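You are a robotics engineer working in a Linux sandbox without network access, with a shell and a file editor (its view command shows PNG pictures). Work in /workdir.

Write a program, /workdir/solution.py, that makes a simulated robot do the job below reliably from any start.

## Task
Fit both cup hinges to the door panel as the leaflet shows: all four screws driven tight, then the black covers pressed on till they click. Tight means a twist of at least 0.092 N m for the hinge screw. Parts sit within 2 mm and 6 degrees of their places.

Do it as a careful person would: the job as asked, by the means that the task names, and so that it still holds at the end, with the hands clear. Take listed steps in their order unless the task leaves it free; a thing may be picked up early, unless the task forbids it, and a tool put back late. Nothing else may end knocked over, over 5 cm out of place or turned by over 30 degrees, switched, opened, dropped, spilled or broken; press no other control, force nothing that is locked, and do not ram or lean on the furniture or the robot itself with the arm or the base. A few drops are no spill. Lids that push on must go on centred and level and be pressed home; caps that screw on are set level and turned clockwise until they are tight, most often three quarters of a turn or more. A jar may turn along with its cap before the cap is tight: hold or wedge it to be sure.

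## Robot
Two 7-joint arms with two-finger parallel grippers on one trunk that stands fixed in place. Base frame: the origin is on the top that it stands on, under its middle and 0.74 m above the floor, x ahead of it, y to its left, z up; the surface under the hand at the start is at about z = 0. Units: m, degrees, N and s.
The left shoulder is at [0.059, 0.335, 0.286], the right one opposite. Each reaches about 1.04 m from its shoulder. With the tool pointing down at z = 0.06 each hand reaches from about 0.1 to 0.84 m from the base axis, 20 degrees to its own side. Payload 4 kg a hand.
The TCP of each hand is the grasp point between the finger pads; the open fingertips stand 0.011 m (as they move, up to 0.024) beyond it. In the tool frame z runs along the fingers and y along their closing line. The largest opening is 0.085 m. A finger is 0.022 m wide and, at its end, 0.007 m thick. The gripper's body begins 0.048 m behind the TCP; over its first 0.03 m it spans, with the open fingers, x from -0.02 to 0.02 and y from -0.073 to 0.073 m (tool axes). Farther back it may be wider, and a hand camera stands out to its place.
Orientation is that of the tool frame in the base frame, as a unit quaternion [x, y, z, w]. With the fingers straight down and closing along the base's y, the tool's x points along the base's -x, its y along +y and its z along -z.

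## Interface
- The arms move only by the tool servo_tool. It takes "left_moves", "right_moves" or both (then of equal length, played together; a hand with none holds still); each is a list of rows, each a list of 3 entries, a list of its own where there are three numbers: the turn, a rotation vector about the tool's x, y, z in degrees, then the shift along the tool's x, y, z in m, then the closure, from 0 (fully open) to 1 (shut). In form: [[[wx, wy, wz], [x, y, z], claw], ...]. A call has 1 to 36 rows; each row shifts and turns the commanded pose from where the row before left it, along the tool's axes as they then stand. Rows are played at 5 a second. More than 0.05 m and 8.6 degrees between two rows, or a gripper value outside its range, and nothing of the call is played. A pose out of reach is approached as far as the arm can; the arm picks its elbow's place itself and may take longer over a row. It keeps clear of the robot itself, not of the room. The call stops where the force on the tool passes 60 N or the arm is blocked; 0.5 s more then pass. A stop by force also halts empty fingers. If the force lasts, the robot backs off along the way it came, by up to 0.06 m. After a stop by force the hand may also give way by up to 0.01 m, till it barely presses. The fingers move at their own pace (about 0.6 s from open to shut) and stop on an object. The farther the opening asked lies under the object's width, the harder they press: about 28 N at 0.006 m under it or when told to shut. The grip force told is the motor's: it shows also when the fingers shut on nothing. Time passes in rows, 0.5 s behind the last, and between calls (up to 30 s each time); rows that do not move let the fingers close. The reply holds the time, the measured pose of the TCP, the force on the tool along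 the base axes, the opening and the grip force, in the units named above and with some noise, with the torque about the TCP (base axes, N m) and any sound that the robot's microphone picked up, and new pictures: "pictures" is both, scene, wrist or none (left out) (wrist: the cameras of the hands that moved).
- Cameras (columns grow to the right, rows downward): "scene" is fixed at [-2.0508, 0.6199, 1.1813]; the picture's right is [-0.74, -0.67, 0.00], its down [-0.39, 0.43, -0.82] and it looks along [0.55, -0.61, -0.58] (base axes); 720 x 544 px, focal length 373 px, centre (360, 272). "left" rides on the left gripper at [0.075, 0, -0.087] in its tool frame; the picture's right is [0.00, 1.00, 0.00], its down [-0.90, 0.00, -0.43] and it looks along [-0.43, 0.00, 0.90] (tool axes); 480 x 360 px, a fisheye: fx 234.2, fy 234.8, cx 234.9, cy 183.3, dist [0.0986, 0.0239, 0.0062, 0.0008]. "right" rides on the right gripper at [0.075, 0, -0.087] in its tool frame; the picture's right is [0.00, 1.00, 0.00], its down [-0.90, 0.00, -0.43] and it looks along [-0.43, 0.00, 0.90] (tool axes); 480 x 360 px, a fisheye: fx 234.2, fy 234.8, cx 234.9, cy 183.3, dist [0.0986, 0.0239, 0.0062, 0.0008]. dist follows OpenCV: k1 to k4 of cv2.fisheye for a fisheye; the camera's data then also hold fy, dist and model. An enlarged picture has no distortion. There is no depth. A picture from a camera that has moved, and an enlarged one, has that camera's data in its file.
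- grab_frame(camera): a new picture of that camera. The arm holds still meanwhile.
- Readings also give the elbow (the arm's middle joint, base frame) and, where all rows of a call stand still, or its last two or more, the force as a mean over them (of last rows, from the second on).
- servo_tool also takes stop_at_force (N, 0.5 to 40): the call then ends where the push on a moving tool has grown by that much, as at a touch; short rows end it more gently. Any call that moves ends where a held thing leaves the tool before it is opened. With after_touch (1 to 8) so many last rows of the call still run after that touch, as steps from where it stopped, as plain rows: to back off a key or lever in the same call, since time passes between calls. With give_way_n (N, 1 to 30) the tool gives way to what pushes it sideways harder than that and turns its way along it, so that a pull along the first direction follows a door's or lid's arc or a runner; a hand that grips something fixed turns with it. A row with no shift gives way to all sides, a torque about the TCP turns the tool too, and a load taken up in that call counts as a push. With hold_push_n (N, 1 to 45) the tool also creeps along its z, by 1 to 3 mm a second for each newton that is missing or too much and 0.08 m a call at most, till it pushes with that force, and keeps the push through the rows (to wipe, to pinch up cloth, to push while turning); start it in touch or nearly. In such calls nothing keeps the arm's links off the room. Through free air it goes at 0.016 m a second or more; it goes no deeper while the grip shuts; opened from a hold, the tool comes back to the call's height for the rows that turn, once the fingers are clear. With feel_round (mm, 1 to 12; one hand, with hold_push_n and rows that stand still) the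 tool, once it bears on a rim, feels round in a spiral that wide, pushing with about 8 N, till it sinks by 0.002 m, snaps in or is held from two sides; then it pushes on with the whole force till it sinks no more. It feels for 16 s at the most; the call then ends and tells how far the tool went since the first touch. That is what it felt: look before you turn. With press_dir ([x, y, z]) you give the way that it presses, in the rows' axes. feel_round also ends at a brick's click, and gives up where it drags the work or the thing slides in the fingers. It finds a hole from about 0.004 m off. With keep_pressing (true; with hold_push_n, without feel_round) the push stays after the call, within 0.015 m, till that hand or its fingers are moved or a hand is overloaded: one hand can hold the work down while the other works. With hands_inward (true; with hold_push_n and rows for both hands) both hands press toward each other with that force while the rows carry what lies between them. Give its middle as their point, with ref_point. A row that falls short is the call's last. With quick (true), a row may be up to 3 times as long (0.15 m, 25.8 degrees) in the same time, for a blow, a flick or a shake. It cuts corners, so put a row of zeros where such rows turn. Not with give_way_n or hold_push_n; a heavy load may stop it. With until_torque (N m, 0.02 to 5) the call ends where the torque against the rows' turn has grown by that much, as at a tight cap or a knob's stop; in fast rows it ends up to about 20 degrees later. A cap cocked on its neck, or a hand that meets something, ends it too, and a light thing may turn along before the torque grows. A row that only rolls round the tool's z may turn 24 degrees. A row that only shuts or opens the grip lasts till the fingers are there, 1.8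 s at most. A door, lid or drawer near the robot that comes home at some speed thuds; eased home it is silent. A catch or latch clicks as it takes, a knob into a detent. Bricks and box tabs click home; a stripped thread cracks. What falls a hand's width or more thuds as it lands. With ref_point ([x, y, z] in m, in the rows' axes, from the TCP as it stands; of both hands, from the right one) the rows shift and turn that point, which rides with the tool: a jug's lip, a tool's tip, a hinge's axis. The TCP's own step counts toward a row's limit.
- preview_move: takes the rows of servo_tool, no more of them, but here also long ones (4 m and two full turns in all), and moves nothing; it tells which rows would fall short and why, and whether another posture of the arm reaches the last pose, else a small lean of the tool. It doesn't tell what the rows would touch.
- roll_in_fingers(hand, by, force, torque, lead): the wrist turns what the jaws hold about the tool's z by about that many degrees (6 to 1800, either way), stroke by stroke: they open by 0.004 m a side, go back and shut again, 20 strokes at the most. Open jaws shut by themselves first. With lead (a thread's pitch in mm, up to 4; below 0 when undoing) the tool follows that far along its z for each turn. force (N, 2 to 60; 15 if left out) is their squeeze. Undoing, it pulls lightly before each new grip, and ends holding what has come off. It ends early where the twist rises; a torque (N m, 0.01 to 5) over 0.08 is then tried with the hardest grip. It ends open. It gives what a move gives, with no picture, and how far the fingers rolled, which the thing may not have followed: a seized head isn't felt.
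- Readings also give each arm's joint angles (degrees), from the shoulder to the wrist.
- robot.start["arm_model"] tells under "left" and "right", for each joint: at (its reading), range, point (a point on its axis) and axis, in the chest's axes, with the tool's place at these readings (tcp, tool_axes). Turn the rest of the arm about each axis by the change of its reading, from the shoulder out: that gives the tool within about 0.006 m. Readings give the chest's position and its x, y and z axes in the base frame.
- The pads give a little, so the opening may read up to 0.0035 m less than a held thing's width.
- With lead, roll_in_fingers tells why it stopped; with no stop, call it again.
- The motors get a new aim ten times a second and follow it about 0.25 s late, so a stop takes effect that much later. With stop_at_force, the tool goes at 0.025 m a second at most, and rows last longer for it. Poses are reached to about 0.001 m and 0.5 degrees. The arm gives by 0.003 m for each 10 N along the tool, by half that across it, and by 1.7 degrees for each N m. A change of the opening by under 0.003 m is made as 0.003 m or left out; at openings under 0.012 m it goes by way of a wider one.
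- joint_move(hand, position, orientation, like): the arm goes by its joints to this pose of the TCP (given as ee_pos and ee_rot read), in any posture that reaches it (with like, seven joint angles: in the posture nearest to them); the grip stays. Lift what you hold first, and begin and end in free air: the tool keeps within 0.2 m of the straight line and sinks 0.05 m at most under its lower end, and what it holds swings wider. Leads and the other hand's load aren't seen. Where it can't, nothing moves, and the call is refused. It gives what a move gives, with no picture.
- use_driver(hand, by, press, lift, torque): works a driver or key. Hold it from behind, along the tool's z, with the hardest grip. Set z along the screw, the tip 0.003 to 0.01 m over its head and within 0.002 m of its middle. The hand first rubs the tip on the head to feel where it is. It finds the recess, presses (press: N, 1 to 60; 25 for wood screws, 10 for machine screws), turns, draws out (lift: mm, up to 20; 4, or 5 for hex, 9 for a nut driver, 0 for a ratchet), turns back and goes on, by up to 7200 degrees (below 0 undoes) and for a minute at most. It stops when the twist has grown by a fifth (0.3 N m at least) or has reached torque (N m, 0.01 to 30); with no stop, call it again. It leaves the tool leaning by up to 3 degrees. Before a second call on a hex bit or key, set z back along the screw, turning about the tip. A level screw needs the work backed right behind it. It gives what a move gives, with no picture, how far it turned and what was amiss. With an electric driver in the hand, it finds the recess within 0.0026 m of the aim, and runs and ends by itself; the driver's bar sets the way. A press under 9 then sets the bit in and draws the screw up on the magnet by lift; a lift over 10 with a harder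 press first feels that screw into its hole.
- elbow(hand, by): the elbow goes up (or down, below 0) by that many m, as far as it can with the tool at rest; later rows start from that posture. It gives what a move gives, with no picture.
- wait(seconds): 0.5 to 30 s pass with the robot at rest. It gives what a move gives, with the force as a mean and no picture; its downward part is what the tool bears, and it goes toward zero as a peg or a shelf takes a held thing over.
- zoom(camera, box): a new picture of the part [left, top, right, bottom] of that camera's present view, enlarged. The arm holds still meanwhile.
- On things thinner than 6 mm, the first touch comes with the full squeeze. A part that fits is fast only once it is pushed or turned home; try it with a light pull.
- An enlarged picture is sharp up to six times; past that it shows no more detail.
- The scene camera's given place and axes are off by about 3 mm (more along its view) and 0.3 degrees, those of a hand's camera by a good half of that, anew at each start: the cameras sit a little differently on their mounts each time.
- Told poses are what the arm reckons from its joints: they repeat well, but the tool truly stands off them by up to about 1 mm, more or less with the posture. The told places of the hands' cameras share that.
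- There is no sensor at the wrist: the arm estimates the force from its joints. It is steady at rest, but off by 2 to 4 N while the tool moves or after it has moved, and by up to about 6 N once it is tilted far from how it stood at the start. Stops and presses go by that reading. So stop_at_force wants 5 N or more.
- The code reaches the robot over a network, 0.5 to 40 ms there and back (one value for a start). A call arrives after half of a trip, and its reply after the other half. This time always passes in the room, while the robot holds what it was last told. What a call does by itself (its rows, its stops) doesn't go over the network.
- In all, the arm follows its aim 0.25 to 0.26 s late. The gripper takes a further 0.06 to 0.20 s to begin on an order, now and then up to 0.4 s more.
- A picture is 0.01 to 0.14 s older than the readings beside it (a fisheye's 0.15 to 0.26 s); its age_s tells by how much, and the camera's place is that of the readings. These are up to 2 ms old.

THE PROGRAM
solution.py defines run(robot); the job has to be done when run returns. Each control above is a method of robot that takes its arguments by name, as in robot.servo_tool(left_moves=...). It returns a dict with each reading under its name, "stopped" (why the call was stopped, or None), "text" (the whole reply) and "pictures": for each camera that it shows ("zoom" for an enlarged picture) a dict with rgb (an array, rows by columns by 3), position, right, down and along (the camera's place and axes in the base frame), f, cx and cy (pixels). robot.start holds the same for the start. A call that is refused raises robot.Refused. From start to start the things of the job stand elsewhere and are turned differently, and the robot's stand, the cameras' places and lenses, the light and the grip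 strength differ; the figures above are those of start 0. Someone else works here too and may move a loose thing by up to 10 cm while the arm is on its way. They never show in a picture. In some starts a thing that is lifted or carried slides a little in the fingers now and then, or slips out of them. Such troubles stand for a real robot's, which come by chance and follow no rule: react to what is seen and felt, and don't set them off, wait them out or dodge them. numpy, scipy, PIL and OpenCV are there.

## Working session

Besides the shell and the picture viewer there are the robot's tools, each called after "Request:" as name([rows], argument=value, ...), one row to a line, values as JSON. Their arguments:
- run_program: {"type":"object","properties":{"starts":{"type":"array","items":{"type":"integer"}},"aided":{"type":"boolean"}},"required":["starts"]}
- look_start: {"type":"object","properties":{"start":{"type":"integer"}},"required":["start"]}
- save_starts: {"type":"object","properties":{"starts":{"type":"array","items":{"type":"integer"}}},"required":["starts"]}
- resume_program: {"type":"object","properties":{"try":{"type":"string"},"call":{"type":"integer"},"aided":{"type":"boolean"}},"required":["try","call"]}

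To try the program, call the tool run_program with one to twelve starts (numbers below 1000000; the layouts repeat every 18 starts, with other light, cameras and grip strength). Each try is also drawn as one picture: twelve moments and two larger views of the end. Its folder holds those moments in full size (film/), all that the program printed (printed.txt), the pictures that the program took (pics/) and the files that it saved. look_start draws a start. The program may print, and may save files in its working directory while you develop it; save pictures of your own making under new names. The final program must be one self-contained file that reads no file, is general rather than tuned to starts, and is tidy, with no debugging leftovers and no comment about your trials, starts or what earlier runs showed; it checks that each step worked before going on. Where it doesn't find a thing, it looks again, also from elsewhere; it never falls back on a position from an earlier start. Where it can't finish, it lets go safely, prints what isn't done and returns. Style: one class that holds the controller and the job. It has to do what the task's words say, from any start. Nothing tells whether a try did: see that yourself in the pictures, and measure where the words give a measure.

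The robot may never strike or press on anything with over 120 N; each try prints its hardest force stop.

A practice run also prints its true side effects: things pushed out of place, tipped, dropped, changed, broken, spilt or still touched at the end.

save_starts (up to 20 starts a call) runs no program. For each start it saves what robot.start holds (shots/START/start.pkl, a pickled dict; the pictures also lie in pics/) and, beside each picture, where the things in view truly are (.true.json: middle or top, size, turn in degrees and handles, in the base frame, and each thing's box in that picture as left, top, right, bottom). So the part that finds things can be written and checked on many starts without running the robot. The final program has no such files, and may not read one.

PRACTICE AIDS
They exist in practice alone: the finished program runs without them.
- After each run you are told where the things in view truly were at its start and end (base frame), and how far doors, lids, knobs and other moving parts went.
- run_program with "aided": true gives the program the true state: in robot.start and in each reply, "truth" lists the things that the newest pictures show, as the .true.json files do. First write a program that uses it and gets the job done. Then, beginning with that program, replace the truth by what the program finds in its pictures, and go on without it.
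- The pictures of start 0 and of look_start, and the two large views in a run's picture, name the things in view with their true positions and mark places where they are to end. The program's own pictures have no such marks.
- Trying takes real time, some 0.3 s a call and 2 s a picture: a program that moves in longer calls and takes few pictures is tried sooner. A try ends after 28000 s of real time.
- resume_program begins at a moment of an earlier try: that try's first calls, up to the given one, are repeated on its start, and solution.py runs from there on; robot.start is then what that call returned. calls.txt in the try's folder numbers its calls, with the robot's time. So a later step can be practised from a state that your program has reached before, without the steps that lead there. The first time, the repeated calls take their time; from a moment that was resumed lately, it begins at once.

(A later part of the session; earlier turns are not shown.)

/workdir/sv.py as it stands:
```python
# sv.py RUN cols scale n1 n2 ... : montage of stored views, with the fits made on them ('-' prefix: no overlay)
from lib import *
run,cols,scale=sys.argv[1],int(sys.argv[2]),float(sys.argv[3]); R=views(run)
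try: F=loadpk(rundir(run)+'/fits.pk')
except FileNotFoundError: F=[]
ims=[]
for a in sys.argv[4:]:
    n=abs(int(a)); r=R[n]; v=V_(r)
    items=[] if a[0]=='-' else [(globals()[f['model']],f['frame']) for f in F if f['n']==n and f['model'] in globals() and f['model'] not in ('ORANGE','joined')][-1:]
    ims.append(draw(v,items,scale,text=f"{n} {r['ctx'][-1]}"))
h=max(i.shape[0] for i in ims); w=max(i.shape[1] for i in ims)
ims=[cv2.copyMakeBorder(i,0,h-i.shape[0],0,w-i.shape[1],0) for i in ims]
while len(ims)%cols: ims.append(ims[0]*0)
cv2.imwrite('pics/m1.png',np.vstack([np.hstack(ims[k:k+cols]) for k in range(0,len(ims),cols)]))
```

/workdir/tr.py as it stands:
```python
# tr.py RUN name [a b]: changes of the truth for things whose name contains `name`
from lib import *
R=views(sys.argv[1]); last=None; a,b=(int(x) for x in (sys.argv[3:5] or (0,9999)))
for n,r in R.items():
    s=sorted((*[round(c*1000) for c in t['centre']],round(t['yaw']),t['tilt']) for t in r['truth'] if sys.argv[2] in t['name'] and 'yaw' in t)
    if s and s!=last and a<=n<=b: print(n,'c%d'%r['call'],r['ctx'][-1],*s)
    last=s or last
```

Request:
run_program(starts=[108,109,110,111,112,113,114,115,118,121,122,123], aided=true)

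```text
start 108: the program ran to its end; ended at 1615 s after 1085 calls; force stops 0; side effects: none; picture: runs/037_start108/film.png
truly, at the start (base frame, m): laminated door panel middle [0.305, 0.115, 0.009], turned -90.0 degrees; cup hinge middle [0.303, -0.138, 0.038], turned 154.0 degrees; cup hinge middle [0.408, -0.087, 0.038], turned -86.0 degrees; hinge screw middle [0.079, 0.067, 0.004], turned -77.0 degrees; hinge screw middle [0.193, -0.195, 0.004], turned 51.0 degrees; hinge screw middle [0.107, -0.022, 0.003], turned 76.0 degrees; hinge screw middle [0.091, 0.038, 0.003], turned 84.0 degrees; hinge cover middle [0.098, -0.13, 0.005], turned 176.0 degrees; hinge cover middle [0.49, -0.203, 0.005], turned 146.0 degrees; door hinges leaflet middle [0.556, 0.133, 0.133], turned -92.0 degrees; plywood drawer bottom middle [0.422, -0.32, 0.084], turned -90.0 degrees; electric cross screwdriver middle [0.38, 0.332, 0.159], turned 0.0 degrees; way bar (green end pushed in: it drives in; red: o middle [0.38, 0.327, 0.108], slid to 0.005 (shut -0.005, open 0.005); long divider middle [0.389, -0.32, 0.032], turned -90.0 degrees; long divider middle [0.353, -0.32, 0.032], turned -90.0 degrees; short divider middle [0.317, -0.32, 0.032], turned -90.0 degrees
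truly, at the end (base frame, m): laminated door panel middle [0.302, 0.114, 0.009], turned -90.0 degrees; cup hinge middle [0.379, 0.199, 0.044], turned -90.0 degrees; cup hinge middle [0.379, 0.029, 0.044], turned -89.0 degrees; hinge cover middle [0.37, 0.029, 0.023], turned 91.0 degrees; hinge cover middle [0.49, -0.203, 0.005], turned 146.0 degrees; oak drawer front middle [0.189, -0.565, 0.031], turned -90.0 degrees; left drawer side middle [0.331, -0.73, 0.031], turned -92.0 degrees; electric cross screwdriver middle [0.377, 0.331, 0.159], turned 0.0 degrees; cross screwdriver middle [0.3, 0.413, 0.015], turned 0.0 degrees; dovetailed drawer leaflet middle [0.589, -0.64, 0.133], turned -90.0 degrees; plywood drawer bottom middle [0.422, -0.32, 0.084], turned -90.0 degrees; short divider middle [0.245, -0.32, 0.032], turned -90.0 degrees; short divider middle [0.281, -0.32, 0.032], turned -90.0 degrees; short divider middle [0.317, -0.32, 0.032], turned -90.0 degrees; tool block middle [0.379, 0.333, 0.035], turned 0.0 degrees
truly, parts that move: way bar (green end pushed in: it drives in; red: o slides from -5 (shut) to 5 (open) mm: 5 at the start, 5 to 5 on the way, 5 at the end; electric cross screwdriver shaft turns from 0 (shut) to 360 (open) degrees: -0 at the start, -7778 to -0 on the way, -7778 at the end
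Trying to set the right screw of the right hinge: the screw did not go in.
Trying to set the left screw of the left hinge: the screw did not go in.
Trying to press the cover on the right hinge: the cover slipped out of the fingers.
Trying to press the cover on the left hinge: the fingers did not get hold of the cover.
Trying to press the cover on the left hinge: no way to take the cover was found.
Trying to press the cover on the left hinge: no way to take the cover was found.
Trying to press the cover on the left hinge: no way to take the cover was found.
Trying to press the cover on the left hinge: no way to take the cover was found.
Trying to press the cover on the left hinge: no way to take the cover was found.
Trying to press the cover on the left hinge: no way to take the cover was found.
Trying to press the cover on the left hinge: no way to take the cover was found.
Trying to press the cover on the left hinge: no way to take the cover was found.
Trying to press the cover on the left hinge: no way to take the cover was found.
Trying to press the cover on the left hinge: no way to take the cover was found.
Trying to press the cover on the left hinge: no way to take the cover was found.
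Trying to press the cover on the left hinge: no way to take the cover was found.
Trying to press the cover on the left hinge: no way to take the cover was found.
Trying to press the cover on the left hinge: no way to take the cover was found.
Trying to press the cover on the left hinge: no way to take the cover was found.
Not done: press the cover on the left hinge.
sim 1615.0 real 2069 calls [1085, 405]

start 109: the program ran to its end; ended at 1337 s after 787 calls; force stops 0; side effects: none; picture: runs/037_start109/film.png
truly, at the start (base frame, m): laminated door panel middle [0.401, 0.049, 0.009], turned -91.0 degrees; cup hinge middle [0.108, 0.019, 0.038], turned -170.0 degrees; cup hinge middle [0.194, -0.11, 0.038], turned -120.0 degrees; hinge screw middle [0.171, 0.201, 0.004], turned -62.0 degrees; hinge screw middle [0.289, -0.13, 0.003], turned 123.0 degrees; hinge screw middle [0.268, 0.178, 0.003], turned -166.0 degrees; hinge screw middle [0.248, -0.134, 0.003], turned -145.0 degrees; hinge cover middle [0.375, -0.2, 0.005], turned 109.0 degrees; hinge cover middle [0.425, -0.199, 0.005], turned 88.0 degrees; plywood drawer bottom middle [0.472, -0.37, 0.084], turned -90.0 degrees; electric cross screwdriver middle [0.43, 0.282, 0.159], turned 0.0 degrees; long divider middle [0.439, -0.37, 0.032], turned -90.0 degrees; long divider middle [0.403, -0.37, 0.032], turned -90.0 degrees; short divider middle [0.367, -0.37, 0.032], turned -90.0 degrees; short divider middle [0.331, -0.37, 0.032], turned -90.0 degrees; way bar (green end pushed in: it drives in; red: o middle [0.43, 0.277, 0.108], slid to 0.005 (shut -0.005, open 0.005)
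truly, at the end (base frame, m): laminated door panel middle [0.397, 0.047, 0.009], turned -91.0 degrees; cup hinge middle [0.476, 0.131, 0.044], turned -90.0 degrees; cup hinge middle [0.473, -0.039, 0.044], turned -92.0 degrees; hinge screw middle [0.467, 0.153, 0.015], turned 42.0 degrees; hinge screw middle [0.466, 0.108, 0.015], turned 129.0 degrees; hinge cover middle [0.467, 0.131, 0.023], turned 89.0 degrees; hinge cover middle [0.464, -0.039, 0.023], turned 89.0 degrees; oak drawer front middle [0.239, -0.615, 0.031], turned -90.0 degrees; left drawer side middle [0.381, -0.78, 0.031], turned -92.0 degrees; short divider middle [0.295, -0.37, 0.032], turned -90.0 degrees; short divider middle [0.331, -0.37, 0.032], turned -90.0 degrees; short divider middle [0.367, -0.37, 0.032], turned -90.0 degrees; electric cross screwdriver middle [0.432, 0.284, 0.159], turned 0.0 degrees; plywood drawer bottom middle [0.472, -0.37, 0.084], turned -90.0 degrees; long divider middle [0.403, -0.37, 0.032], turned -90.0 degrees; cross screwdriver middle [0.35, 0.363, 0.015], turned 0.0 degrees
truly, parts that move: way bar (green end pushed in: it drives in; red: o slides from -5 (shut) to 5 (open) mm: 5 at the start, 5 to 5 on the way, 5 at the end; electric cross screwdriver shaft turns from 0 (shut) to 360 (open) degrees: -0 at the start, -7555.5 to -0 on the way, -7555.5 at the end
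Trying to set the left screw of the right hinge: the screw slipped out of the fingers.
Trying to set the left screw of the left hinge: the screw slipped out of the fingers.
sim 1337.2 real 1702 calls [787, 148]

start 110: the program ran to its end; ended at 1064 s after 604 calls; force stops 0; side effects: none; picture: runs/037_start110/film.png
truly, at the start (base frame, m): laminated door panel middle [0.349, 0.068, 0.009], turned -89.0 degrees; cup hinge middle [0.419, -0.21, 0.038], turned -72.0 degrees; cup hinge middle [0.49, -0.057, 0.038], turned -88.0 degrees; hinge screw middle [0.122, -0.051, 0.003], turned 157.0 degrees; hinge screw middle [0.1, -0.017, 0.003], turned -173.0 degrees; hinge screw middle [0.143, -0.182, 0.003], turned -69.0 degrees; hinge screw middle [0.168, -0.076, 0.003], turned 155.0 degrees; hinge cover middle [0.273, -0.167, 0.005], turned 10.0 degrees; hinge cover middle [0.124, 0.087, 0.005], turned -120.0 degrees; electric cross screwdriver middle [0.43, 0.282, 0.159], turned 0.0 degrees; way bar (green end pushed in: it drives in; red: o middle [0.43, 0.277, 0.108], slid to 0.005 (shut -0.005, open 0.005); plywood drawer bottom middle [0.472, -0.37, 0.084], turned -90.0 degrees; electric cross screwdriver shaft middle [0.43, 0.283, 0.055], turned to -0.0 degrees (shut 0.0, open 360.0); long divider middle [0.439, -0.37, 0.032], turned -90.0 degrees; long divider middle [0.403, -0.37, 0.032], turned -90.0 degrees; tool block middle [0.43, 0.283, 0.035], turned 0.0 degrees
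truly, at the end (base frame, m): laminated door panel middle [0.347, 0.068, 0.009], turned -89.0 degrees; cup hinge middle [0.425, -0.017, 0.044], turned -90.0 degrees; cup hinge middle [0.423, 0.154, 0.044], turned -89.0 degrees; hinge screw middle [0.415, 0.006, 0.015], turned 159.0 degrees; hinge screw middle [0.414, 0.176, 0.015], turned 130.0 degrees; hinge screw middle [0.414, 0.131, 0.015], turned 160.0 degrees; hinge cover middle [0.416, -0.017, 0.023], turned -90.0 degrees; hinge cover middle [0.414, 0.153, 0.023], turned -89.0 degrees; oak drawer front middle [0.239, -0.615, 0.031], turned -90.0 degrees; left drawer side middle [0.381, -0.78, 0.031], turned -92.0 degrees; short divider middle [0.295, -0.37, 0.032], turned -90.0 degrees; short divider middle [0.331, -0.37, 0.032], turned -90.0 degrees; short divider middle [0.367, -0.37, 0.032], turned -90.0 degrees; plywood drawer bottom middle [0.472, -0.37, 0.084], turned -90.0 degrees; electric cross screwdriver middle [0.433, 0.281, 0.159], turned 0.0 degrees; long divider middle [0.403, -0.37, 0.032], turned -90.0 degrees
truly, parts that move: way bar (green end pushed in: it drives in; red: o slides from -5 (shut) to 5 (open) mm: 5 at the start, 5 to 5 on the way, 5 at the end; electric cross screwdriver shaft turns from 0 (shut) to 360 (open) degrees: -0 at the start, -7468.3 to -0 on the way, -7468.3 at the end
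sim 1064.1 real 1408 calls [604, 120]

start 111: the program ran to its end; ended at 1927 s after 1248 calls; force stops 0; side effects: none; picture: runs/037_start111/film.png
truly, at the start (base frame, m): laminated door panel middle [0.391, 0.069, 0.009], turned -99.0 degrees; cup hinge middle [0.209, -0.101, 0.038], turned 69.0 degrees; cup hinge middle [0.531, -0.186, 0.038], turned -11.0 degrees; hinge screw middle [0.253, -0.166, 0.003], turned 67.0 degrees; hinge screw middle [0.14, 0.162, 0.003], turned 138.0 degrees; hinge screw middle [0.131, 0.045, 0.004], turned -82.0 degrees; hinge screw middle [0.295, 0.269, 0.004], turned 50.0 degrees; hinge cover middle [0.082, 0.077, 0.005], turned -77.0 degrees; hinge cover middle [0.201, -0.223, 0.005], turned -124.0 degrees; electric cross screwdriver middle [0.43, 0.282, 0.159], turned 0.0 degrees; way bar (green end pushed in: it drives in; red: o middle [0.43, 0.277, 0.108], slid to 0.005 (shut -0.005, open 0.005); electric cross screwdriver shaft middle [0.43, 0.283, 0.055], turned to -0.0 degrees (shut 0.0, open 360.0); tool block middle [0.43, 0.283, 0.035], turned 0.0 degrees; plywood drawer bottom middle [0.472, -0.37, 0.084], turned -90.0 degrees; door hinges leaflet middle [0.629, 0.065, 0.133], turned -90.0 degrees; long divider middle [0.439, -0.37, 0.032], turned -90.0 degrees
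truly, at the end (base frame, m): laminated door panel middle [0.392, 0.069, 0.009], turned -99.0 degrees; cup hinge middle [0.482, 0.141, 0.044], turned -99.0 degrees; cup hinge middle [0.456, -0.027, 0.044], turned -98.0 degrees; hinge screw middle [0.476, 0.165, 0.015], turned -149.0 degrees; hinge screw middle [0.469, 0.12, 0.015], turned 151.0 degrees; hinge cover middle [0.275, 0.051, 0.018], turned -61.0 degrees; hinge cover middle [0.447, -0.026, 0.023], turned -98.0 degrees; oak drawer front middle [0.239, -0.615, 0.031], turned -90.0 degrees; left drawer side middle [0.381, -0.78, 0.031], turned -92.0 degrees; short divider middle [0.295, -0.37, 0.032], turned -90.0 degrees; short divider middle [0.331, -0.37, 0.032], turned -90.0 degrees; short divider middle [0.367, -0.37, 0.032], turned -90.0 degrees; plywood drawer bottom middle [0.472, -0.37, 0.084], turned -90.0 degrees; electric cross screwdriver middle [0.431, 0.282, 0.159], turned 0.0 degrees; long divider middle [0.403, -0.37, 0.032], turned -90.0 degrees; cross screwdriver middle [0.35, 0.363, 0.015], turned 0.0 degrees
truly, parts that move: way bar (green end pushed in: it drives in; red: o slides from -5 (shut) to 5 (open) mm: 5 at the start, 5 to 5 on the way, 5 at the end; electric cross screwdriver shaft turns from 0 (shut) to 360 (open) degrees: -0 at the start, -7467.2 to -0 on the way, -7467.2 at the end
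Trying to set the right screw of the right hinge: the screw slipped out of the fingers.
Trying to set the left screw of the right hinge: the screw slipped out of the fingers.
Trying to set the right screw of the left hinge: the screw slipped out of the fingers.
Trying to set the left screw of the left hinge: the screw did not go in.
Trying to set the left screw of the left hinge: the screw slipped out of the fingers.
Trying to set the left screw of the left hinge: the screw slipped out of the fingers.
Trying to press the cover on the left hinge: the cover slipped out of the fingers.
Trying to press the cover on the left hinge: no way to take the cover was found.
Trying to press the cover on the left hinge: no way to take the cover was found.
Trying to press the cover on the left hinge: no way to take the cover was found.
Trying to press the cover on the left hinge: no way to take the cover was found.
Trying to press the cover on the left hinge: no way to take the cover was found.
Trying to press the cover on the left hinge: no way to take the cover was found.
Trying to press the cover on the left hinge: no way to take the cover was found.
Trying to press the cover on the left hinge: no way to take the cover was found.
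Trying to press the cover on the left hinge: no way to take the cover was found.
Trying to press the cover on the left hinge: no way to take the cover was found.
Trying to press the cover on the left hinge: no way to take the cover was found.
Trying to press the cover on the left hinge: no way to take the cover was found.
Trying to press the cover on the left hinge: no way to take the cover was found.
Trying to press the cover on the left hinge: no way to take the cover was found.
Trying to press the cover on the left hinge: no way to take the cover was found.
Not done: press the cover on the left hinge.
sim 1926.8 real 2431 calls [1248, 442]

start 112: the program ran to its end; ended at 863 s after 536 calls; force stops 0; side effects: none; picture: runs/037_start112/film.png
truly, at the start (base frame, m): laminated door panel middle [0.341, 0.177, 0.009], turned -88.0 degrees; cup hinge middle [0.085, -0.13, 0.038], turned -148.0 degrees; cup hinge middle [0.203, -0.133, 0.038], turned 159.0 degrees; hinge screw middle [0.445, -0.011, 0.003], turned 73.0 degrees; hinge screw middle [0.168, 0.036, 0.003], turned 176.0 degrees; hinge screw middle [0.116, 0.084, 0.004], turned -178.0 degrees; hinge screw middle [0.209, -0.082, 0.003], turned -155.0 degrees; hinge cover middle [0.302, -0.064, 0.005], turned 174.0 degrees; hinge cover middle [0.342, -0.128, 0.005], turned 19.0 degrees; electric cross screwdriver middle [0.43, 0.382, 0.159], turned 0.0 degrees; door hinges leaflet middle [0.581, 0.107, 0.133], turned -88.0 degrees; way bar (green end pushed in: it drives in; red: o middle [0.43, 0.377, 0.108], slid to 0.005 (shut -0.005, open 0.005); plywood drawer bottom middle [0.472, -0.27, 0.084], turned -90.0 degrees; electric cross screwdriver shaft middle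 [0.43, 0.383, 0.055], turned to -0.0 degrees (shut 0.0, open 360.0); long divider middle [0.439, -0.27, 0.032], turned -90.0 degrees; long divider middle [0.403, -0.27, 0.032], turned -90.0 degrees
truly, at the end (base frame, m): laminated door panel middle [0.341, 0.174, 0.009], turned -89.0 degrees; cup hinge middle [0.42, 0.091, 0.044], turned -89.0 degrees; cup hinge middle [0.416, 0.261, 0.044], turned -88.0 degrees; hinge screw middle [0.407, 0.238, 0.015], turned 131.0 degrees; hinge screw middle [0.406, 0.283, 0.015], turned 161.0 degrees; hinge cover middle [0.411, 0.091, 0.023], turned -89.0 degrees; hinge cover middle [0.407, 0.26, 0.023], turned 92.0 degrees; oak drawer front middle [0.239, -0.515, 0.031], turned -90.0 degrees; left drawer side middle [0.381, -0.68, 0.031], turned -92.0 degrees; electric cross screwdriver middle [0.43, 0.381, 0.159], turned 0.0 degrees; cross screwdriver middle [0.35, 0.463, 0.015], turned 0.0 degrees; tool block middle [0.427, 0.382, 0.035], turned 0.0 degrees
truly, parts that move: way bar (green end pushed in: it drives in; red: o slides from -5 (shut) to 5 (open) mm: 5 at the start, 5 to 5 on the way, 5 at the end; electric cross screwdriver shaft turns from 0 (shut) to 360 (open) degrees: -0 at the start, -7543.5 to -0 on the way, -7543.5 at the end
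sim 862.8 real 1197 calls [536, 115]

start 113: the program ran to its end; ended at 1087 s after 637 calls; force stops 0; side effects: none; picture: runs/037_start113/film.png
truly, at the start (base frame, m): laminated door panel middle [0.359, 0.565, 0.009], turned -90.0 degrees; cup hinge middle [0.357, 0.361, 0.038], turned 47.0 degrees; cup hinge middle [0.468, 0.302, 0.038], turned -101.0 degrees; hinge screw middle [0.145, 0.502, 0.003], turned 146.0 degrees; hinge screw middle [0.294, 0.363, 0.004], turned 149.0 degrees; hinge screw middle [0.482, 0.426, 0.003], turned 105.0 degrees; hinge screw middle [0.16, 0.461, 0.003], turned 79.0 degrees; hinge cover middle [0.253, 0.287, 0.005], turned -95.0 degrees; hinge cover middle [0.228, 0.362, 0.005], turned 0.0 degrees; door hinges leaflet middle [0.618, 0.606, 0.133], turned -90.0 degrees; plywood drawer bottom middle [0.472, 0.13, 0.084], turned -90.0 degrees; electric cross screwdriver middle [0.43, 0.782, 0.159], turned 0.0 degrees; short divider middle [0.367, 0.13, 0.032], turned -90.0 degrees; long divider middle [0.403, 0.13, 0.032], turned -90.0 degrees; short divider middle [0.331, 0.13, 0.032], turned -90.0 degrees; way bar (green end pushed in: it drives in; red: o middle [0.43, 0.777, 0.108], slid to 0.005 (shut -0.005, open 0.005)
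truly, at the end (base frame, m): laminated door panel middle [0.357, 0.564, 0.009], turned -91.0 degrees; cup hinge middle [0.436, 0.648, 0.044], turned -91.0 degrees; cup hinge middle [0.434, 0.478, 0.044], turned -91.0 degrees; hinge screw middle [0.426, 0.626, 0.015], turned 126.0 degrees; hinge screw middle [0.426, 0.671, 0.015], turned 95.0 degrees; hinge cover middle [0.426, 0.648, 0.023], turned 89.0 degrees; hinge cover middle [0.425, 0.478, 0.023], turned 90.0 degrees; electric cross screwdriver middle [0.428, 0.783, 0.159], turned 0.0 degrees; screw block middle [0.195, 0.565, 0.008], turned -90.0 degrees; tool block middle [0.43, 0.783, 0.035], turned 0.0 degrees; cross screwdriver middle [0.35, 0.863, 0.015], turned 0.0 degrees; door hinges leaflet middle [0.618, 0.606, 0.133], turned -90.0 degrees
truly, parts that move: way bar (green end pushed in: it drives in; red: o slides from -5 (shut) to 5 (open) mm: 5 at the start, 5 to 5 on the way, 5 at the end; electric cross screwdriver shaft turns from 0 (shut) to 360 (open) degrees: -0 at the start, -7630.5 to -0 on the way, -7630.5 at the end
sim 1087.0 real 1410 calls [637, 124]

start 114: the program ran to its end; ended at 1257 s after 731 calls; force stops 0; side effects: none; picture: runs/037_start114/film.png
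truly, at the start (base frame, m): laminated door panel middle [0.355, 0.065, 0.009], turned -86.0 degrees; cup hinge middle [0.53, -0.207, 0.038], turned 61.0 degrees; cup hinge middle [0.427, -0.214, 0.038], turned -16.0 degrees; hinge screw middle [0.121, -0.012, 0.003], turned -81.0 degrees; hinge screw middle [0.11, 0.125, 0.003], turned 150.0 degrees; hinge screw middle [0.257, -0.143, 0.004], turned -20.0 degrees; hinge screw middle [0.371, -0.123, 0.003], turned 90.0 degrees; hinge cover middle [0.131, -0.156, 0.005], turned 28.0 degrees; hinge cover middle [0.34, -0.204, 0.005], turned 50.0 degrees; plywood drawer bottom middle [0.472, -0.37, 0.084], turned -90.0 degrees; electric cross screwdriver middle [0.43, 0.282, 0.159], turned 0.0 degrees; long divider middle [0.439, -0.37, 0.032], turned -90.0 degrees; long divider middle [0.403, -0.37, 0.032], turned -90.0 degrees; way bar (green end pushed in: it drives in; red: o middle [0.43, 0.277, 0.108], slid to 0.005 (shut -0.005, open 0.005); short divider middle [0.367, -0.37, 0.032], turned -90.0 degrees; door hinges leaflet middle [0.626, 0.071, 0.133], turned -89.0 degrees
truly, at the end (base frame, m): laminated door panel middle [0.354, 0.063, 0.009], turned -86.0 degrees; cup hinge middle [0.426, 0.153, 0.044], turned -86.0 degrees; cup hinge middle [0.437, -0.017, 0.044], turned -87.0 degrees; hinge screw middle [0.415, 0.175, 0.015], turned 165.0 degrees; hinge screw middle [0.426, 0.005, 0.015], turned -136.0 degrees; hinge screw middle [0.418, 0.13, 0.015], turned 163.0 degrees; hinge cover middle [0.428, -0.017, 0.023], turned -87.0 degrees; hinge cover middle [0.417, 0.152, 0.023], turned -86.0 degrees; oak drawer front middle [0.239, -0.615, 0.031], turned -90.0 degrees; left drawer side middle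 [0.381, -0.78, 0.031], turned -92.0 degrees; short divider middle [0.295, -0.37, 0.032], turned -90.0 degrees; short divider middle [0.331, -0.37, 0.032], turned -90.0 degrees; short divider middle [0.367, -0.37, 0.032], turned -90.0 degrees; electric cross screwdriver middle [0.433, 0.284, 0.159], turned 0.0 degrees; plywood drawer bottom middle [0.472, -0.37, 0.084], turned -90.0 degrees; long divider middle [0.403, -0.37, 0.032], turned -90.0 degrees
truly, parts that move: way bar (green end pushed in: it drives in; red: o slides from -5 (shut) to 5 (open) mm: 5 at the start, 5 to 5 on the way, 5 at the end; electric cross screwdriver shaft turns from 0 (shut) to 360 (open) degrees: -0 at the start, -7539.8 to -0 on the way, -7539.8 at the end
Trying to set the right screw of the right hinge: the screw slipped out of the fingers.
Trying to set the left screw of the right hinge: the screw slipped out of the fingers.
sim 1257.4 real 1604 calls [731, 139]

start 115: the program ran to its end; ended at 1607 s after 1116 calls; force stops 0; side effects: none; picture: runs/037_start115/film.png
truly, at the start (base frame, m): laminated door panel middle [0.24, 0.076, 0.009], turned -89.0 degrees; cup hinge middle [0.156, -0.174, 0.038], turned -87.0 degrees; cup hinge middle [0.309, -0.145, 0.038], turned -133.0 degrees; hinge screw middle [0.233, -0.106, 0.003], turned -91.0 degrees; hinge screw middle [0.112, -0.263, 0.003], turned -157.0 degrees; hinge screw middle [0.228, -0.241, 0.003], turned -22.0 degrees; hinge cover middle [0.029, -0.098, 0.005], turned 32.0 degrees; hinge cover middle [0.378, -0.167, 0.005], turned 77.0 degrees; plywood drawer bottom middle [0.372, -0.37, 0.084], turned -90.0 degrees; door hinges leaflet middle [0.529, 0.065, 0.133],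 turned -90.0 degrees; long divider middle [0.339, -0.37, 0.032], turned -90.0 degrees; long divider middle [0.303, -0.37, 0.032], turned -90.0 degrees; short divider middle [0.267, -0.37, 0.032], turned -90.0 degrees; electric cross screwdriver middle [0.33, 0.282, 0.159], turned 0.0 degrees; divider rack middle [0.285, -0.37, 0.013], turned -90.0 degrees; short divider middle [0.231, -0.37, 0.032], turned -90.0 degrees
truly, at the end (base frame, m): laminated door panel middle [0.24, 0.077, 0.009], turned -89.0 degrees; cup hinge middle [0.319, -0.007, 0.044], turned -88.0 degrees; cup hinge middle [0.316, 0.163, 0.044], turned -88.0 degrees; hinge cover middle [0.029, -0.098, 0.005], turned 32.0 degrees; hinge cover middle [0.31, -0.007, 0.023], turned 92.0 degrees; oak drawer front middle [0.139, -0.615, 0.031], turned -90.0 degrees; left drawer side middle [0.281, -0.78, 0.031], turned -92.0 degrees; dovetailed drawer leaflet middle [0.539, -0.69, 0.133], turned -90.0 degrees; plywood drawer bottom middle [0.372, -0.37, 0.084], turned -90.0 degrees; electric cross screwdriver middle [0.331, 0.284, 0.159], turned 0.0 degrees; short divider middle [0.267, -0.37, 0.032], turned -90.0 degrees; short divider middle [0.231, -0.37, 0.032], turned -90.0 degrees; long divider middle [0.303, -0.37, 0.032], turned -90.0 degrees; long divider middle [0.339, -0.37, 0.032], turned -90.0 degrees; short divider middle [0.195, -0.37, 0.032], turned -90.0 degrees; divider rack middle [0.285, -0.37, 0.013], turned -90.0 degrees
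truly, parts that move: way bar (green end pushed in: it drives in; red: o slides from -5 (shut) to 5 (open) mm: 5 at the start, 5 to 5 on the way, 5 at the end; electric cross screwdriver shaft turns from 0 (shut) to 360 (open) degrees: -0 at the start, -7544.7 to -0 on the way, -7544.7 at the end
Trying to fit the right hinge: the fingers did not get hold of the hinge.
Trying to fit the right hinge: the hinge did not go in.
Trying to set the left screw of the right hinge: the screw slipped out of the fingers.
Trying to press the cover on the left hinge: the fingers did not get hold of the cover.
Trying to press the cover on the left hinge: no way to take the cover was found.
Trying to press the cover on the left hinge: no way to take the cover was found.
Trying to press the cover on the left hinge: no way to take the cover was found.
Trying to press the cover on the left hinge: no way to take the cover was found.
Trying to press the cover on the left hinge: no way to take the cover was found.
Trying to press the cover on the left hinge: no way to take the cover was found.
Trying to press the cover on the left hinge: no way to take the cover was found.
Trying to press the cover on the left hinge: no way to take the cover was found.
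Trying to press the cover on the left hinge: no way to take the cover was found.
Trying to press the cover on the left hinge: no way to take the cover was found.
Trying to press the cover on the left hinge: no way to take the cover was found.
Trying to press the cover on the left hinge: no way to take the cover was found.
Trying to press the cover on the left hinge: no way to take the cover was found.
Trying to press the cover on the left hinge: no way to take the cover was found.
Trying to press the cover on the left hinge: no way to take the cover was found.
Not done: press the cover on the left hinge.
sim 1606.7 real 2127 calls [1116, 420]

start 118: the program ran to its end; ended at 1288 s after 720 calls; force stops 0; side effects: none; picture: runs/037_start118/film.png
truly, at the start (base frame, m): laminated door panel middle [0.386, 0.063, 0.009], turned -84.0 degrees; cup hinge middle [0.4, -0.194, 0.038], turned -17.0 degrees; cup hinge middle [0.556, -0.211, 0.038], turned 119.0 degrees; hinge screw middle [0.293, -0.193, 0.003], turned -23.0 degrees; hinge screw middle [0.129, 0.133, 0.003], turned -103.0 degrees; hinge screw middle [0.203, -0.168, 0.003], turned 28.0 degrees; hinge screw middle [0.15, -0.045, 0.003], turned 135.0 degrees; hinge cover middle [0.218, -0.055, 0.005], turned -157.0 degrees; hinge cover middle [0.278, -0.18, 0.005], turned -113.0 degrees; electric cross screwdriver middle [0.43, 0.282, 0.159], turned 0.0 degrees; way bar (green end pushed in: it drives in; red: o middle [0.43, 0.277, 0.108], slid to 0.005 (shut -0.005, open 0.005); plywood drawer bottom middle [0.472, -0.37, 0.084], turned -90.0 degrees; electric cross screwdriver shaft middle [0.43, 0.283, 0.055], turned to -0.0 degrees (shut 0.0, open 360.0); tool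 block middle [0.43, 0.283, 0.035], turned 0.0 degrees; long divider middle [0.439, -0.37, 0.032], turned -90.0 degrees; long divider middle [0.403, -0.37, 0.032], turned -90.0 degrees
truly, at the end (base frame, m): laminated door panel middle [0.384, 0.062, 0.009], turned -84.0 degrees; cup hinge middle [0.471, -0.014, 0.044], turned -84.0 degrees; cup hinge middle [0.452, 0.155, 0.044], turned -83.0 degrees; hinge screw middle [0.44, 0.176, 0.015], turned 7.0 degrees; hinge screw middle [0.445, 0.131, 0.015], turned 166.0 degrees; hinge cover middle [0.442, 0.154, 0.023], turned 96.0 degrees; hinge cover middle [0.461, -0.015, 0.023], turned -84.0 degrees; oak drawer front middle [0.239, -0.615, 0.031], turned -90.0 degrees; left drawer side middle [0.381, -0.78, 0.031], turned -92.0 degrees; short divider middle [0.295, -0.37, 0.032], turned -90.0 degrees; short divider middle [0.331, -0.37, 0.032], turned -90.0 degrees; short divider middle [0.367, -0.37, 0.032], turned -90.0 degrees; electric cross screwdriver middle [0.431, 0.283, 0.159], turned 0.0 degrees; plywood drawer bottom middle [0.472, -0.37, 0.084], turned -90.0 degrees; long divider middle [0.403, -0.37, 0.032], turned -90.0 degrees; cross screwdriver middle [0.35, 0.363, 0.015], turned 0.0 degrees
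truly, parts that move: way bar (green end pushed in: it drives in; red: o slides from -5 (shut) to 5 (open) mm: 5 at the start, 5 to 5 on the way, 5 at the end; electric cross screwdriver shaft turns from 0 (shut) to 360 (open) degrees: -0 at the start, -7547 to -0 on the way, -7547 at the end
Trying to set the right screw of the left hinge: the fingers did not get hold of the screw.
Trying to set the right screw of the left hinge: the fingers did not get hold of the screw.
Trying to set the left screw of the left hinge: the screw did not go in.
Trying to put the driver back: the driver did not go in.
sim 1287.9 real 1676 calls [720, 140]

start 121: the program ran to its end; ended at 978 s after 580 calls; force stops 0; side effects: none; picture: runs/037_start121/film.png
truly, at the start (base frame, m): laminated door panel middle [0.371, 0.142, 0.009], turned -94.0 degrees; cup hinge middle [0.189, 0.039, 0.038], turned 120.0 degrees; cup hinge middle [0.57, -0.125, 0.038], turned -34.0 degrees; hinge screw middle [0.196, -0.03, 0.003], turned 111.0 degrees; hinge screw middle [0.124, 0.057, 0.014], turned -91.0 degrees; hinge screw middle [0.216, -0.092, 0.003], turned 155.0 degrees; hinge screw middle [0.139, 0.177, 0.003], turned 175.0 degrees; hinge cover middle [0.121, 0.04, 0.005], turned -109.0 degrees; hinge cover middle [0.241, -0.167, 0.005], turned 19.0 degrees; electric cross screwdriver middle [0.43, 0.382, 0.159], turned 0.0 degrees; plywood drawer bottom middle [0.472, -0.27, 0.084], turned -90.0 degrees; way bar (green end pushed in: it drives in; red: o middle [0.43, 0.377, 0.108], slid to 0.005 (shut -0.005, open 0.005); long divider middle [0.439, -0.27, 0.032], turned -90.0 degrees; long divider middle [0.403, -0.27, 0.032], turned -90.0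 degrees; door hinges leaflet middle [0.608, 0.187, 0.133], turned -86.0 degrees; short divider middle [0.367, -0.27, 0.032], turned -90.0 degrees
truly, at the end (base frame, m): laminated door panel middle [0.37, 0.141, 0.009], turned -94.0 degrees; cup hinge middle [0.453, 0.22, 0.044], turned -94.0 degrees; cup hinge middle [0.441, 0.051, 0.044], turned -94.0 degrees; hinge screw middle [0.445, 0.243, 0.015], turned -175.0 degrees; hinge screw middle [0.442, 0.199, 0.015], turned 155.0 degrees; hinge cover middle [0.444, 0.221, 0.023], turned -94.0 degrees; hinge cover middle [0.431, 0.051, 0.023], turned -94.0 degrees; oak drawer front middle [0.239, -0.515, 0.031], turned -90.0 degrees; left drawer side middle [0.381, -0.68, 0.031], turned -92.0 degrees; electric cross screwdriver middle [0.431, 0.382, 0.159], turned 0.0 degrees; cross screwdriver middle [0.35, 0.463, 0.015], turned 0.0 degrees; tool block middle [0.429, 0.383, 0.035], turned 0.0 degrees
truly, parts that move: way bar (green end pushed in: it drives in; red: o slides from -5 (shut) to 5 (open) mm: 5 at the start, 5 to 5 on the way, 5 at the end; electric cross screwdriver shaft turns from 0 (shut) to 360 (open) degrees: -0 at the start, -7498 to -0 on the way, -7498 at the end
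Trying to set the right screw of the left hinge: the screw did not go in.
sim 977.7 real 1302 calls [580, 121]

start 122: the program ran to its end; ended at 1329 s after 740 calls; force stops 0; side effects: none; picture: runs/037_start122/film.png
truly, at the start (base frame, m): laminated door panel middle [0.359, 0.072, 0.009], turned -87.0 degrees; cup hinge middle [0.242, -0.222, 0.038], turned -76.0 degrees; cup hinge middle [0.565, -0.22, 0.038], turned -43.0 degrees; hinge screw middle [0.128, -0.064, 0.003], turned 142.0 degrees; hinge screw middle [0.138, 0.05, 0.003], turned 154.0 degrees; hinge screw middle [0.182, -0.051, 0.003], turned -169.0 degrees; hinge screw middle [0.216, 0.146, 0.004], turned -12.0 degrees; hinge cover middle [0.255, -0.115, 0.005], turned 5.0 degrees; hinge cover middle [0.386, -0.17, 0.005], turned -175.0 degrees; electric cross screwdriver middle [0.43, 0.282, 0.159], turned 0.0 degrees; way bar (green end pushed in: it drives in; red: o middle [0.43, 0.277, 0.108], slid to 0.005 (shut -0.005, open 0.005); plywood drawer bottom middle [0.472, -0.37, 0.084], turned -90.0 degrees; door hinges leaflet middle [0.6, 0.122, 0.133], turned -89.0 degrees; electric cross screwdriver shaft middle [0.43, 0.283, 0.055], turned to -0.0 degrees (shut 0.0, open 360.0); tool block middle [0.43, 0.283, 0.035], turned 0.0 degrees; long divider middle [0.439, -0.37, 0.032], turned -90.0 degrees
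truly, at the end (base frame, m): laminated door panel middle [0.359, 0.071, 0.009], turned -87.0 degrees; cup hinge middle [0.432, 0.159, 0.044], turned -87.0 degrees; cup hinge middle [0.44, -0.01, 0.044], turned -87.0 degrees; hinge screw middle [0.423, 0.136, 0.015], turned 166.0 degrees; hinge screw middle [0.421, 0.181, 0.015], turned 133.0 degrees; hinge cover middle [0.431, -0.011, 0.023], turned -87.0 degrees; hinge cover middle [0.422, 0.159, 0.023], turned 93.0 degrees; oak drawer front middle [0.239, -0.615, 0.031], turned -90.0 degrees; left drawer side middle [0.381, -0.78, 0.031], turned -92.0 degrees; short divider middle [0.295, -0.37, 0.032], turned -90.0 degrees; short divider middle [0.331, -0.37, 0.032], turned -90.0 degrees; short divider middle [0.367, -0.37, 0.032], turned -90.0 degrees; electric cross screwdriver middle [0.43, 0.283, 0.159], turned 0.0 degrees; plywood drawer bottom middle [0.472, -0.37, 0.084], turned -90.0 degrees; long divider middle [0.403, -0.37, 0.032], turned -90.0 degrees; cross screwdriver middle [0.35, 0.363, 0.015], turned 0.0 degrees
truly, parts that move: way bar (green end pushed in: it drives in; red: o slides from -5 (shut) to 5 (open) mm: 5 at the start, 5 to 5 on the way, 5 at the end; electric cross screwdriver shaft turns from 0 (shut) to 360 (open) degrees: -0 at the start, -7823.5 to -0 on the way, -7823.5 at the end
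Trying to fit the left hinge: the hinge slipped out of the fingers.
Trying to fit the left hinge: no way to take the hinge was found.
Trying to fit the left hinge: the panel is not where it was seen.
Trying to fit the left hinge: the panel is not where it was seen.
Trying to set the right screw of the left hinge: the screw did not go in.
sim 1329.3 real 1818 calls [740, 156]

start 123: the program ran to its end; ended at 2650 s after 1832 calls; force stops 0; side effects: none; picture: runs/037_start123/film.png
truly, at the start (base frame, m): laminated door panel middle [0.335, 0.107, 0.009], turned -86.0 degrees; cup hinge middle [0.505, -0.15, 0.038], turned 161.0 degrees; cup hinge middle [0.24, -0.099, 0.038], turned 1.0 degrees; hinge screw middle [0.19, 0.337, 0.003], turned -23.0 degrees; hinge screw middle [0.187, -0.116, 0.003], turned 95.0 degrees; hinge screw middle [0.115, -0.079, 0.003], turned 162.0 degrees; hinge screw middle [0.113, -0.112, 0.003], turned 68.0 degrees; hinge cover middle [0.073, 0.068, 0.005], turned -107.0 degrees; hinge cover middle [0.141, -0.019, 0.005], turned -2.0 degrees; electric cross screwdriver middle [0.38, 0.332, 0.159], turned 0.0 degrees; door hinges leaflet middle [0.576, 0.109, 0.133], turned -89.0 degrees; plywood drawer bottom middle [0.422, -0.32, 0.084], turned -90.0 degrees; way bar (green end pushed in: it drives in; red: o middle [0.38, 0.327, 0.108], slid to 0.005 (shut -0.005, open 0.005); long divider middle [0.389, -0.32, 0.032], turned -90.0 degrees; long divider middle [0.353, -0.32, 0.032], turned -90.0 degrees; short divider middle [0.317, -0.32, 0.032], turned -90.0 degrees
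truly, at the end (base frame, m): laminated door panel middle [0.337, 0.106, 0.009], turned -86.0 degrees; cup hinge middle [0.409, 0.197, 0.044], turned -85.0 degrees; cup hinge middle [0.422, 0.027, 0.044], turned -86.0 degrees; hinge screw middle [0.413, 0.004, 0.025], turned -155.0 degrees; hinge cover middle [0.073, 0.068, 0.005], turned -107.0 degrees; hinge cover middle [0.275, 0.191, 0.023], turned -30.0 degrees; oak drawer front middle [0.189, -0.565, 0.031], turned -90.0 degrees; left drawer side middle [0.331, -0.73, 0.031], turned -92.0 degrees; electric cross screwdriver middle [0.38, 0.332, 0.159], turned 0.0 degrees; cross screwdriver middle [0.3, 0.413, 0.015], turned 0.0 degrees; way bar (green end pushed in: it drives in; red: o middle [0.38, 0.327, 0.108], slid to 0.005 (shut -0.005, open 0.005); dovetailed drawer leaflet middle [0.589, -0.64, 0.133], turned -90.0 degrees; plywood drawer bottom middle [0.422, -0.32, 0.084], turned -90.0 degrees; short divider middle [0.281, -0.32, 0.032], turned -90.0 degrees; short divider middle [0.245, -0.32, 0.032], turned -90.0 degrees; short divider middle [0.317, -0.32, 0.032], turned -90.0 degrees
truly, parts that move: way bar (green end pushed in: it drives in; red: o slides from -5 (shut) to 5 (open) mm: 5 at the start, 5 to 5 on the way, 5 at the end; electric cross screwdriver shaft turns from 0 (shut) to 360 (open) degrees: -0 at the start, -0 to -0 on the way, -0 at the end
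Trying to set the left screw of the right hinge: the screw did not go in.
Trying to set the left screw of the left hinge: the screw slipped out of the fingers.
Trying to set the left screw of the left hinge: no loose screw was found.
Trying to set the left screw of the left hinge: no loose screw was found.
Trying to set the left screw of the left hinge: no way to take the screw was found.
Trying to set the left screw of the left hinge: no way to take the screw was found.
Trying to set the left screw of the left hinge: no way to take the screw was found.
Trying to set the left screw of the left hinge: no way to take the screw was found.
Trying to set the left screw of the left hinge: no way to take the screw was found.
Trying to set the left screw of the left hinge: no loose screw was found.
Not done: set the left screw of the left hinge.
Not done: tighten the right screw of the right hinge.
Not done: tighten the left screw of the right hinge.
Not done: tighten the right screw of the left hinge.
Not done: tighten the left screw of the left hinge.
Not done: press the cover on the right hinge.
Not done: press the cover on the left hinge.
sim 2650.1 real 3146 calls [1832, 869]
```

```bash
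cd /workdir; for s in 108 115; do n=$(grep -n 'did not get hold of the cover' runs/037_start$s/log.txt | head -1 | cut -d: -f1); sed -n "$((n-12)),$((n+26))p" runs/037_start$s/log.txt | grep -v -e ' view ' -e 'thing ' -e '> ' | cut -c1-170; echo; done
```

```text
1068.7 c653     feel False (371.7 29.5 119.4|1 -0) F [0.8, 0.2, -1.3] load None
1070.3 c654     * elbow stop:  heard: None turned None (371.4 29.4 119.4|1 -0) F [0.2, 0.0, -0.8] T [0.0, -0.05, -0.15] open 0.0851
1074.5 c656     at l (236.1 -23.9 77.2|91 -0) J [74, 32, 15, 115, -14, 36, 40]
1074.5 c657     fit v132 match_askew COVER (237.9 -31.5 18.5|-88.2 -6.4 -2.8) 0.32 from (235.6 -23.6 17.9|-89.6 0.0 0.0)
1079.3 c659     feel False (238.0 -30.0 40.2|91 7) F [-1.1, 0.6, 0.4] load None
1082.1 c661     shut to 0.0 (243.6 -29.7 42.6|91 7)
1085.7 c663  !! TROUBLE in take : the fingers did not get hold of the cover
1098.5 c668     at l (238.8 -28.3 84.5|2 3) J [49, 30, -13, 117, 3, 29, 115]
1098.5 c669     fit v133 match_askew COVER (236.1 -21.2 16.5|-79.2 38.3 14.9) 0.35 from (237.9 -31.5 18.5|-88.2 -6.4 -2.8)
1098.5 c669  !! FALSE from take
1109.9 c674     at l (231.9 -28.0 76.5|91 21) J [58, 27, -10, 137, -42, -10, 68]
1111.4 c676     fit v134 match_askew COVER (235.2 -30.4 16.5|-89.9 0.0 0.0) 0.19 from (236.1 -21.2 16.5|-79.2 38.3 14.9)
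1111.4 c676  !! FALSE from locate
1111.4 c676  !! FALSE from take
1115.6 c677     feel False (232.3 -27.5 126.2|91 21) F [1.5, 1.1, -0.2] load None
1115.6 c677  !! TROUBLE in travel : the arm has no clear way to its goal
1127.6 c678     feel False (232.4 -25.7 359.4|91 21) F [-0.2, 1.3, -0.1] load None

1087.0 c667     at r (272.9 -623.1 348.3|125 -0) J [-3, 10, 62, 93, -9, 83, 11]
1087.8 c668     * elbow stop:  heard: None turned None (272.9 -623.0 348.4|125 -0) F [1.4, 2.3, 0.6] T [-0.36, 0.31, -0.04] open 0.0851
1088.7 c669     * joint_move stop:  heard: None turned None (271.2 -622.5 349.9|125 -0) F [1.3, 2.5, 0.9] T [-0.38, 0.16, -0.11] open 0.0851
1099.2 c673     at l (43.9 -97.3 62.6|7 60) J [27, 73, -52, 101, -6, 46, 117]
1099.2 c674     fit v132 match_askew COVER (28.4 -97.2 -2.7|-57.9 3.9 -3.4) 0.61 from (29.7 -98.7 0.0|-58.2 0.0 0.0)
1104.1 c676     * servo_tool stop: stopped in row 12 (left hand): the force on the tool changed by as much as was asked; the  heard: None turned None (44.2 -95.9 27.9|7 6
1105.2 c677     feel True (44.1 -95.8 28.4|7 65) F [3.7, 0.2, 2.7] load None
1106.8 c678  !! TROUBLE in take : the fingers did not get hold of the cover
1109.0 c679     * elbow stop:  heard: None turned None (44.6 -95.8 58.7|7 65) F [4.3, -0.8, -0.8] T [0.01, 0.2, -0.56] open 0.0484
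1109.0 c679  !! TROUBLE in fetch : no way to take the cover was found
1109.0 c679  !! TROUBLE in fetch : no way to take the cover was found
1109.0 c679  !! TROUBLE in fetch : no way to take the cover was found
1126.3 c682     at l (269.7 629.4 348.9|-125 -0) J [-14, 9, 49, 92, -7, 82, 9]
1127.2 c683     * elbow stop:  heard: None turned None (269.7 629.2 349.0|-125 -0) F [0.2, -0.3, 1.9] T [0.07, 0.07, -0.07] open 0.0484
1130.1 c684     * joint_move stop:  heard: None turned None (270.0 628.9 350.0|-125 -0) F [-0.3, -0.3, 1.3] T [0.01, 0.04, -0.05] open 0.0484
```

```bash
cd /workdir && python tr.py 037_start108 cover 100 200 | cut -c1-150; grep -E 'COVER|TROUBLE|shut to' runs/037_start108/log.txt | awk '$1>900 && $1<1200' | grep -v thing| cut -c1-140;  python tr.py 037_start111 cover 100 500 | cut -c1-150; grep -E 'COVER|TROUBLE|shut to' runs/037_start111/log.txt | awk '$1>1380 && $1<1560' | cut -c1-140 | head -20; python sv.py 037_start108 4 0.7 132 -132 133 134
```

```text
121 c578 search (248, -72, 5, 126, 0) (490, -203, 5, 146, 0)
128 c609 locate (294, 23, 23, 150, 0) (490, -203, 5, 146, 0)
129 c619 locate_load (360, 29, 98, 91, 0) (490, -203, 5, 146, 0)
132 c657 locate (371, 29, 23, 91, 0) (490, -203, 5, 146, 0)
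133 c669 locate (370, 29, 23, 91, 0) (490, -203, 5, 146, 0)
 940.0 c564     fit v120 match_askew COVER (98.4 -129.8 0.0|-93.9 0.0 0.0) 0.60 from (97.4 -129.5 0.0|-93.7 0.0 0.0)
 947.7 c568     shut to 0.0659 (98.0 -130.0 19.8|86 -0)
 953.4 c572  !! TROUBLE in travel : the cover slipped out of the fingers
 977.7 c588     fit v127 match_askew COVER (248.8 -70.6 0.0|36.2 0.0 0.0) 0.44 from (247.7 -70.4 0.0|36.2 0.0 0.0)
 985.5 c592     shut to 0.0228 (248.8 -70.2 26.4|126 -0)
1010.6 c609     fit v128 match_askew COVER (294.6 24.3 17.9|60.2 0.0 0.0) 0.59 from (294.3 23.4 17.9|60.0 0.0 0.0)
1018.3 c613     shut to 0.0659 (294.5 24.3 37.9|60 -0)
1025.3 c619     fit v129 best_guess COVER (360.1 29.3 92.7|0.8 0.0 -0.1) 0.76 from 
1074.5 c657     fit v132 match_askew COVER (237.9 -31.5 18.5|-88.2 -6.4 -2.8) 0.32 from (235.6 -23.6 17.9|-89.6 0.0 0.0)
1082.1 c661     shut to 0.0 (243.6 -29.7 42.6|91 7)
1085.7 c663  !! TROUBLE in take : the fingers did not get hold of the cover
1098.5 c669     fit v133 match_askew COVER (236.1 -21.2 16.5|-79.2 38.3 14.9) 0.35 from (237.9 -31.5 18.5|-88.2 -6.4 -2.8)
1111.4 c676     fit v134 match_askew COVER (235.2 -30.4 16.5|-89.9 0.0 0.0) 0.19 from (236.1 -21.2 16.5|-79.2 38.3 14.9)
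1115.6 c677  !! TROUBLE in travel : the arm has no clear way to its goal
1146.9 c689  !! TROUBLE in fetch : no way to take the cover was found
1157.9 c693     fit v141 match_askew COVER (369.6 28.2 17.8|0.7 0.0 0.0) 0.42 from (369.9 28.7 17.8|0.8 0.0 0.0)
1157.9 c693  !! TROUBLE in fetch : no way to take the cover was found
1157.9 c693  !! TROUBLE in fetch : no way to take the cover was found
1172.7 c696  !! TROUBLE in fetch : no way to take the cover was found
1195.6 c730  !! TROUBLE in fetch : no way to take the cover was found
167 c768 locate_load (82, 77, 5, -77, 0) (435, -24, 97, -99, 0)
170 c815 locate (82, 77, 5, -77, 0) (447, -26, 23, -98, 0)
171 c834 locate (337, 75, 23, -120, 0) (447, -26, 23, -98, 0)
172 c848 search (275, 51, 18, -61, 25) (447, -26, 23, -98, 0)
1417.0 c815     fit v170 match_askew COVER (82.0 77.0 0.0|13.4 0.0 0.0) 0.65 from (85.6 77.1 0.0|13.3 0.0 0.0)
1424.8 c819     shut to 0.0659 (79.8 76.4 21.1|-167 -20)
1447.2 c834     fit v171 match_askew COVER (336.6 74.6 18.3|-30.3 0.0 0.0) 0.62 from (336.5 75.4 18.3|-30.0 0.0 0.0)
1455.2 c838     shut to 0.0659 (336.9 74.5 37.9|150 -0)
1462.6 c843  !! TROUBLE in travel : the cover slipped out of the fingers
1470.7 c853      thing COVER (445.9 -26.6 18.3|-8.1 0.0 0.0) 1.0  fitted
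1470.7 c853      thing COVER (449.4 -25.1 18.3|-8.5 0.0 0.0) 0.29  
1475.5 c854  !! TROUBLE in fetch : no way to take the cover was found
1482.5 c857     fit v178 match_askew COVER (447.0 -25.2 18.3|-8.3 0.0 0.0) 0.56 from (449.4 -25.1 18.3|-8.5 0.0 0.0)
1482.5 c857  !! TROUBLE in fetch : no way to take the cover was found
1482.5 c857  !! TROUBLE in fetch : no way to take the cover was found
1497.7 c860  !! TROUBLE in fetch : no way to take the cover was found
1538.5 c898      thing COVER (445.9 -26.6 18.3|-8.1 0.0 0.0) 1.0  fitted
1538.5 c898      thing COVER (447.0 -25.2 18.3|-8.3 0.0 0.0) 1.0  
1538.5 c898  !! TROUBLE in fetch : no way to take the cover was found
```

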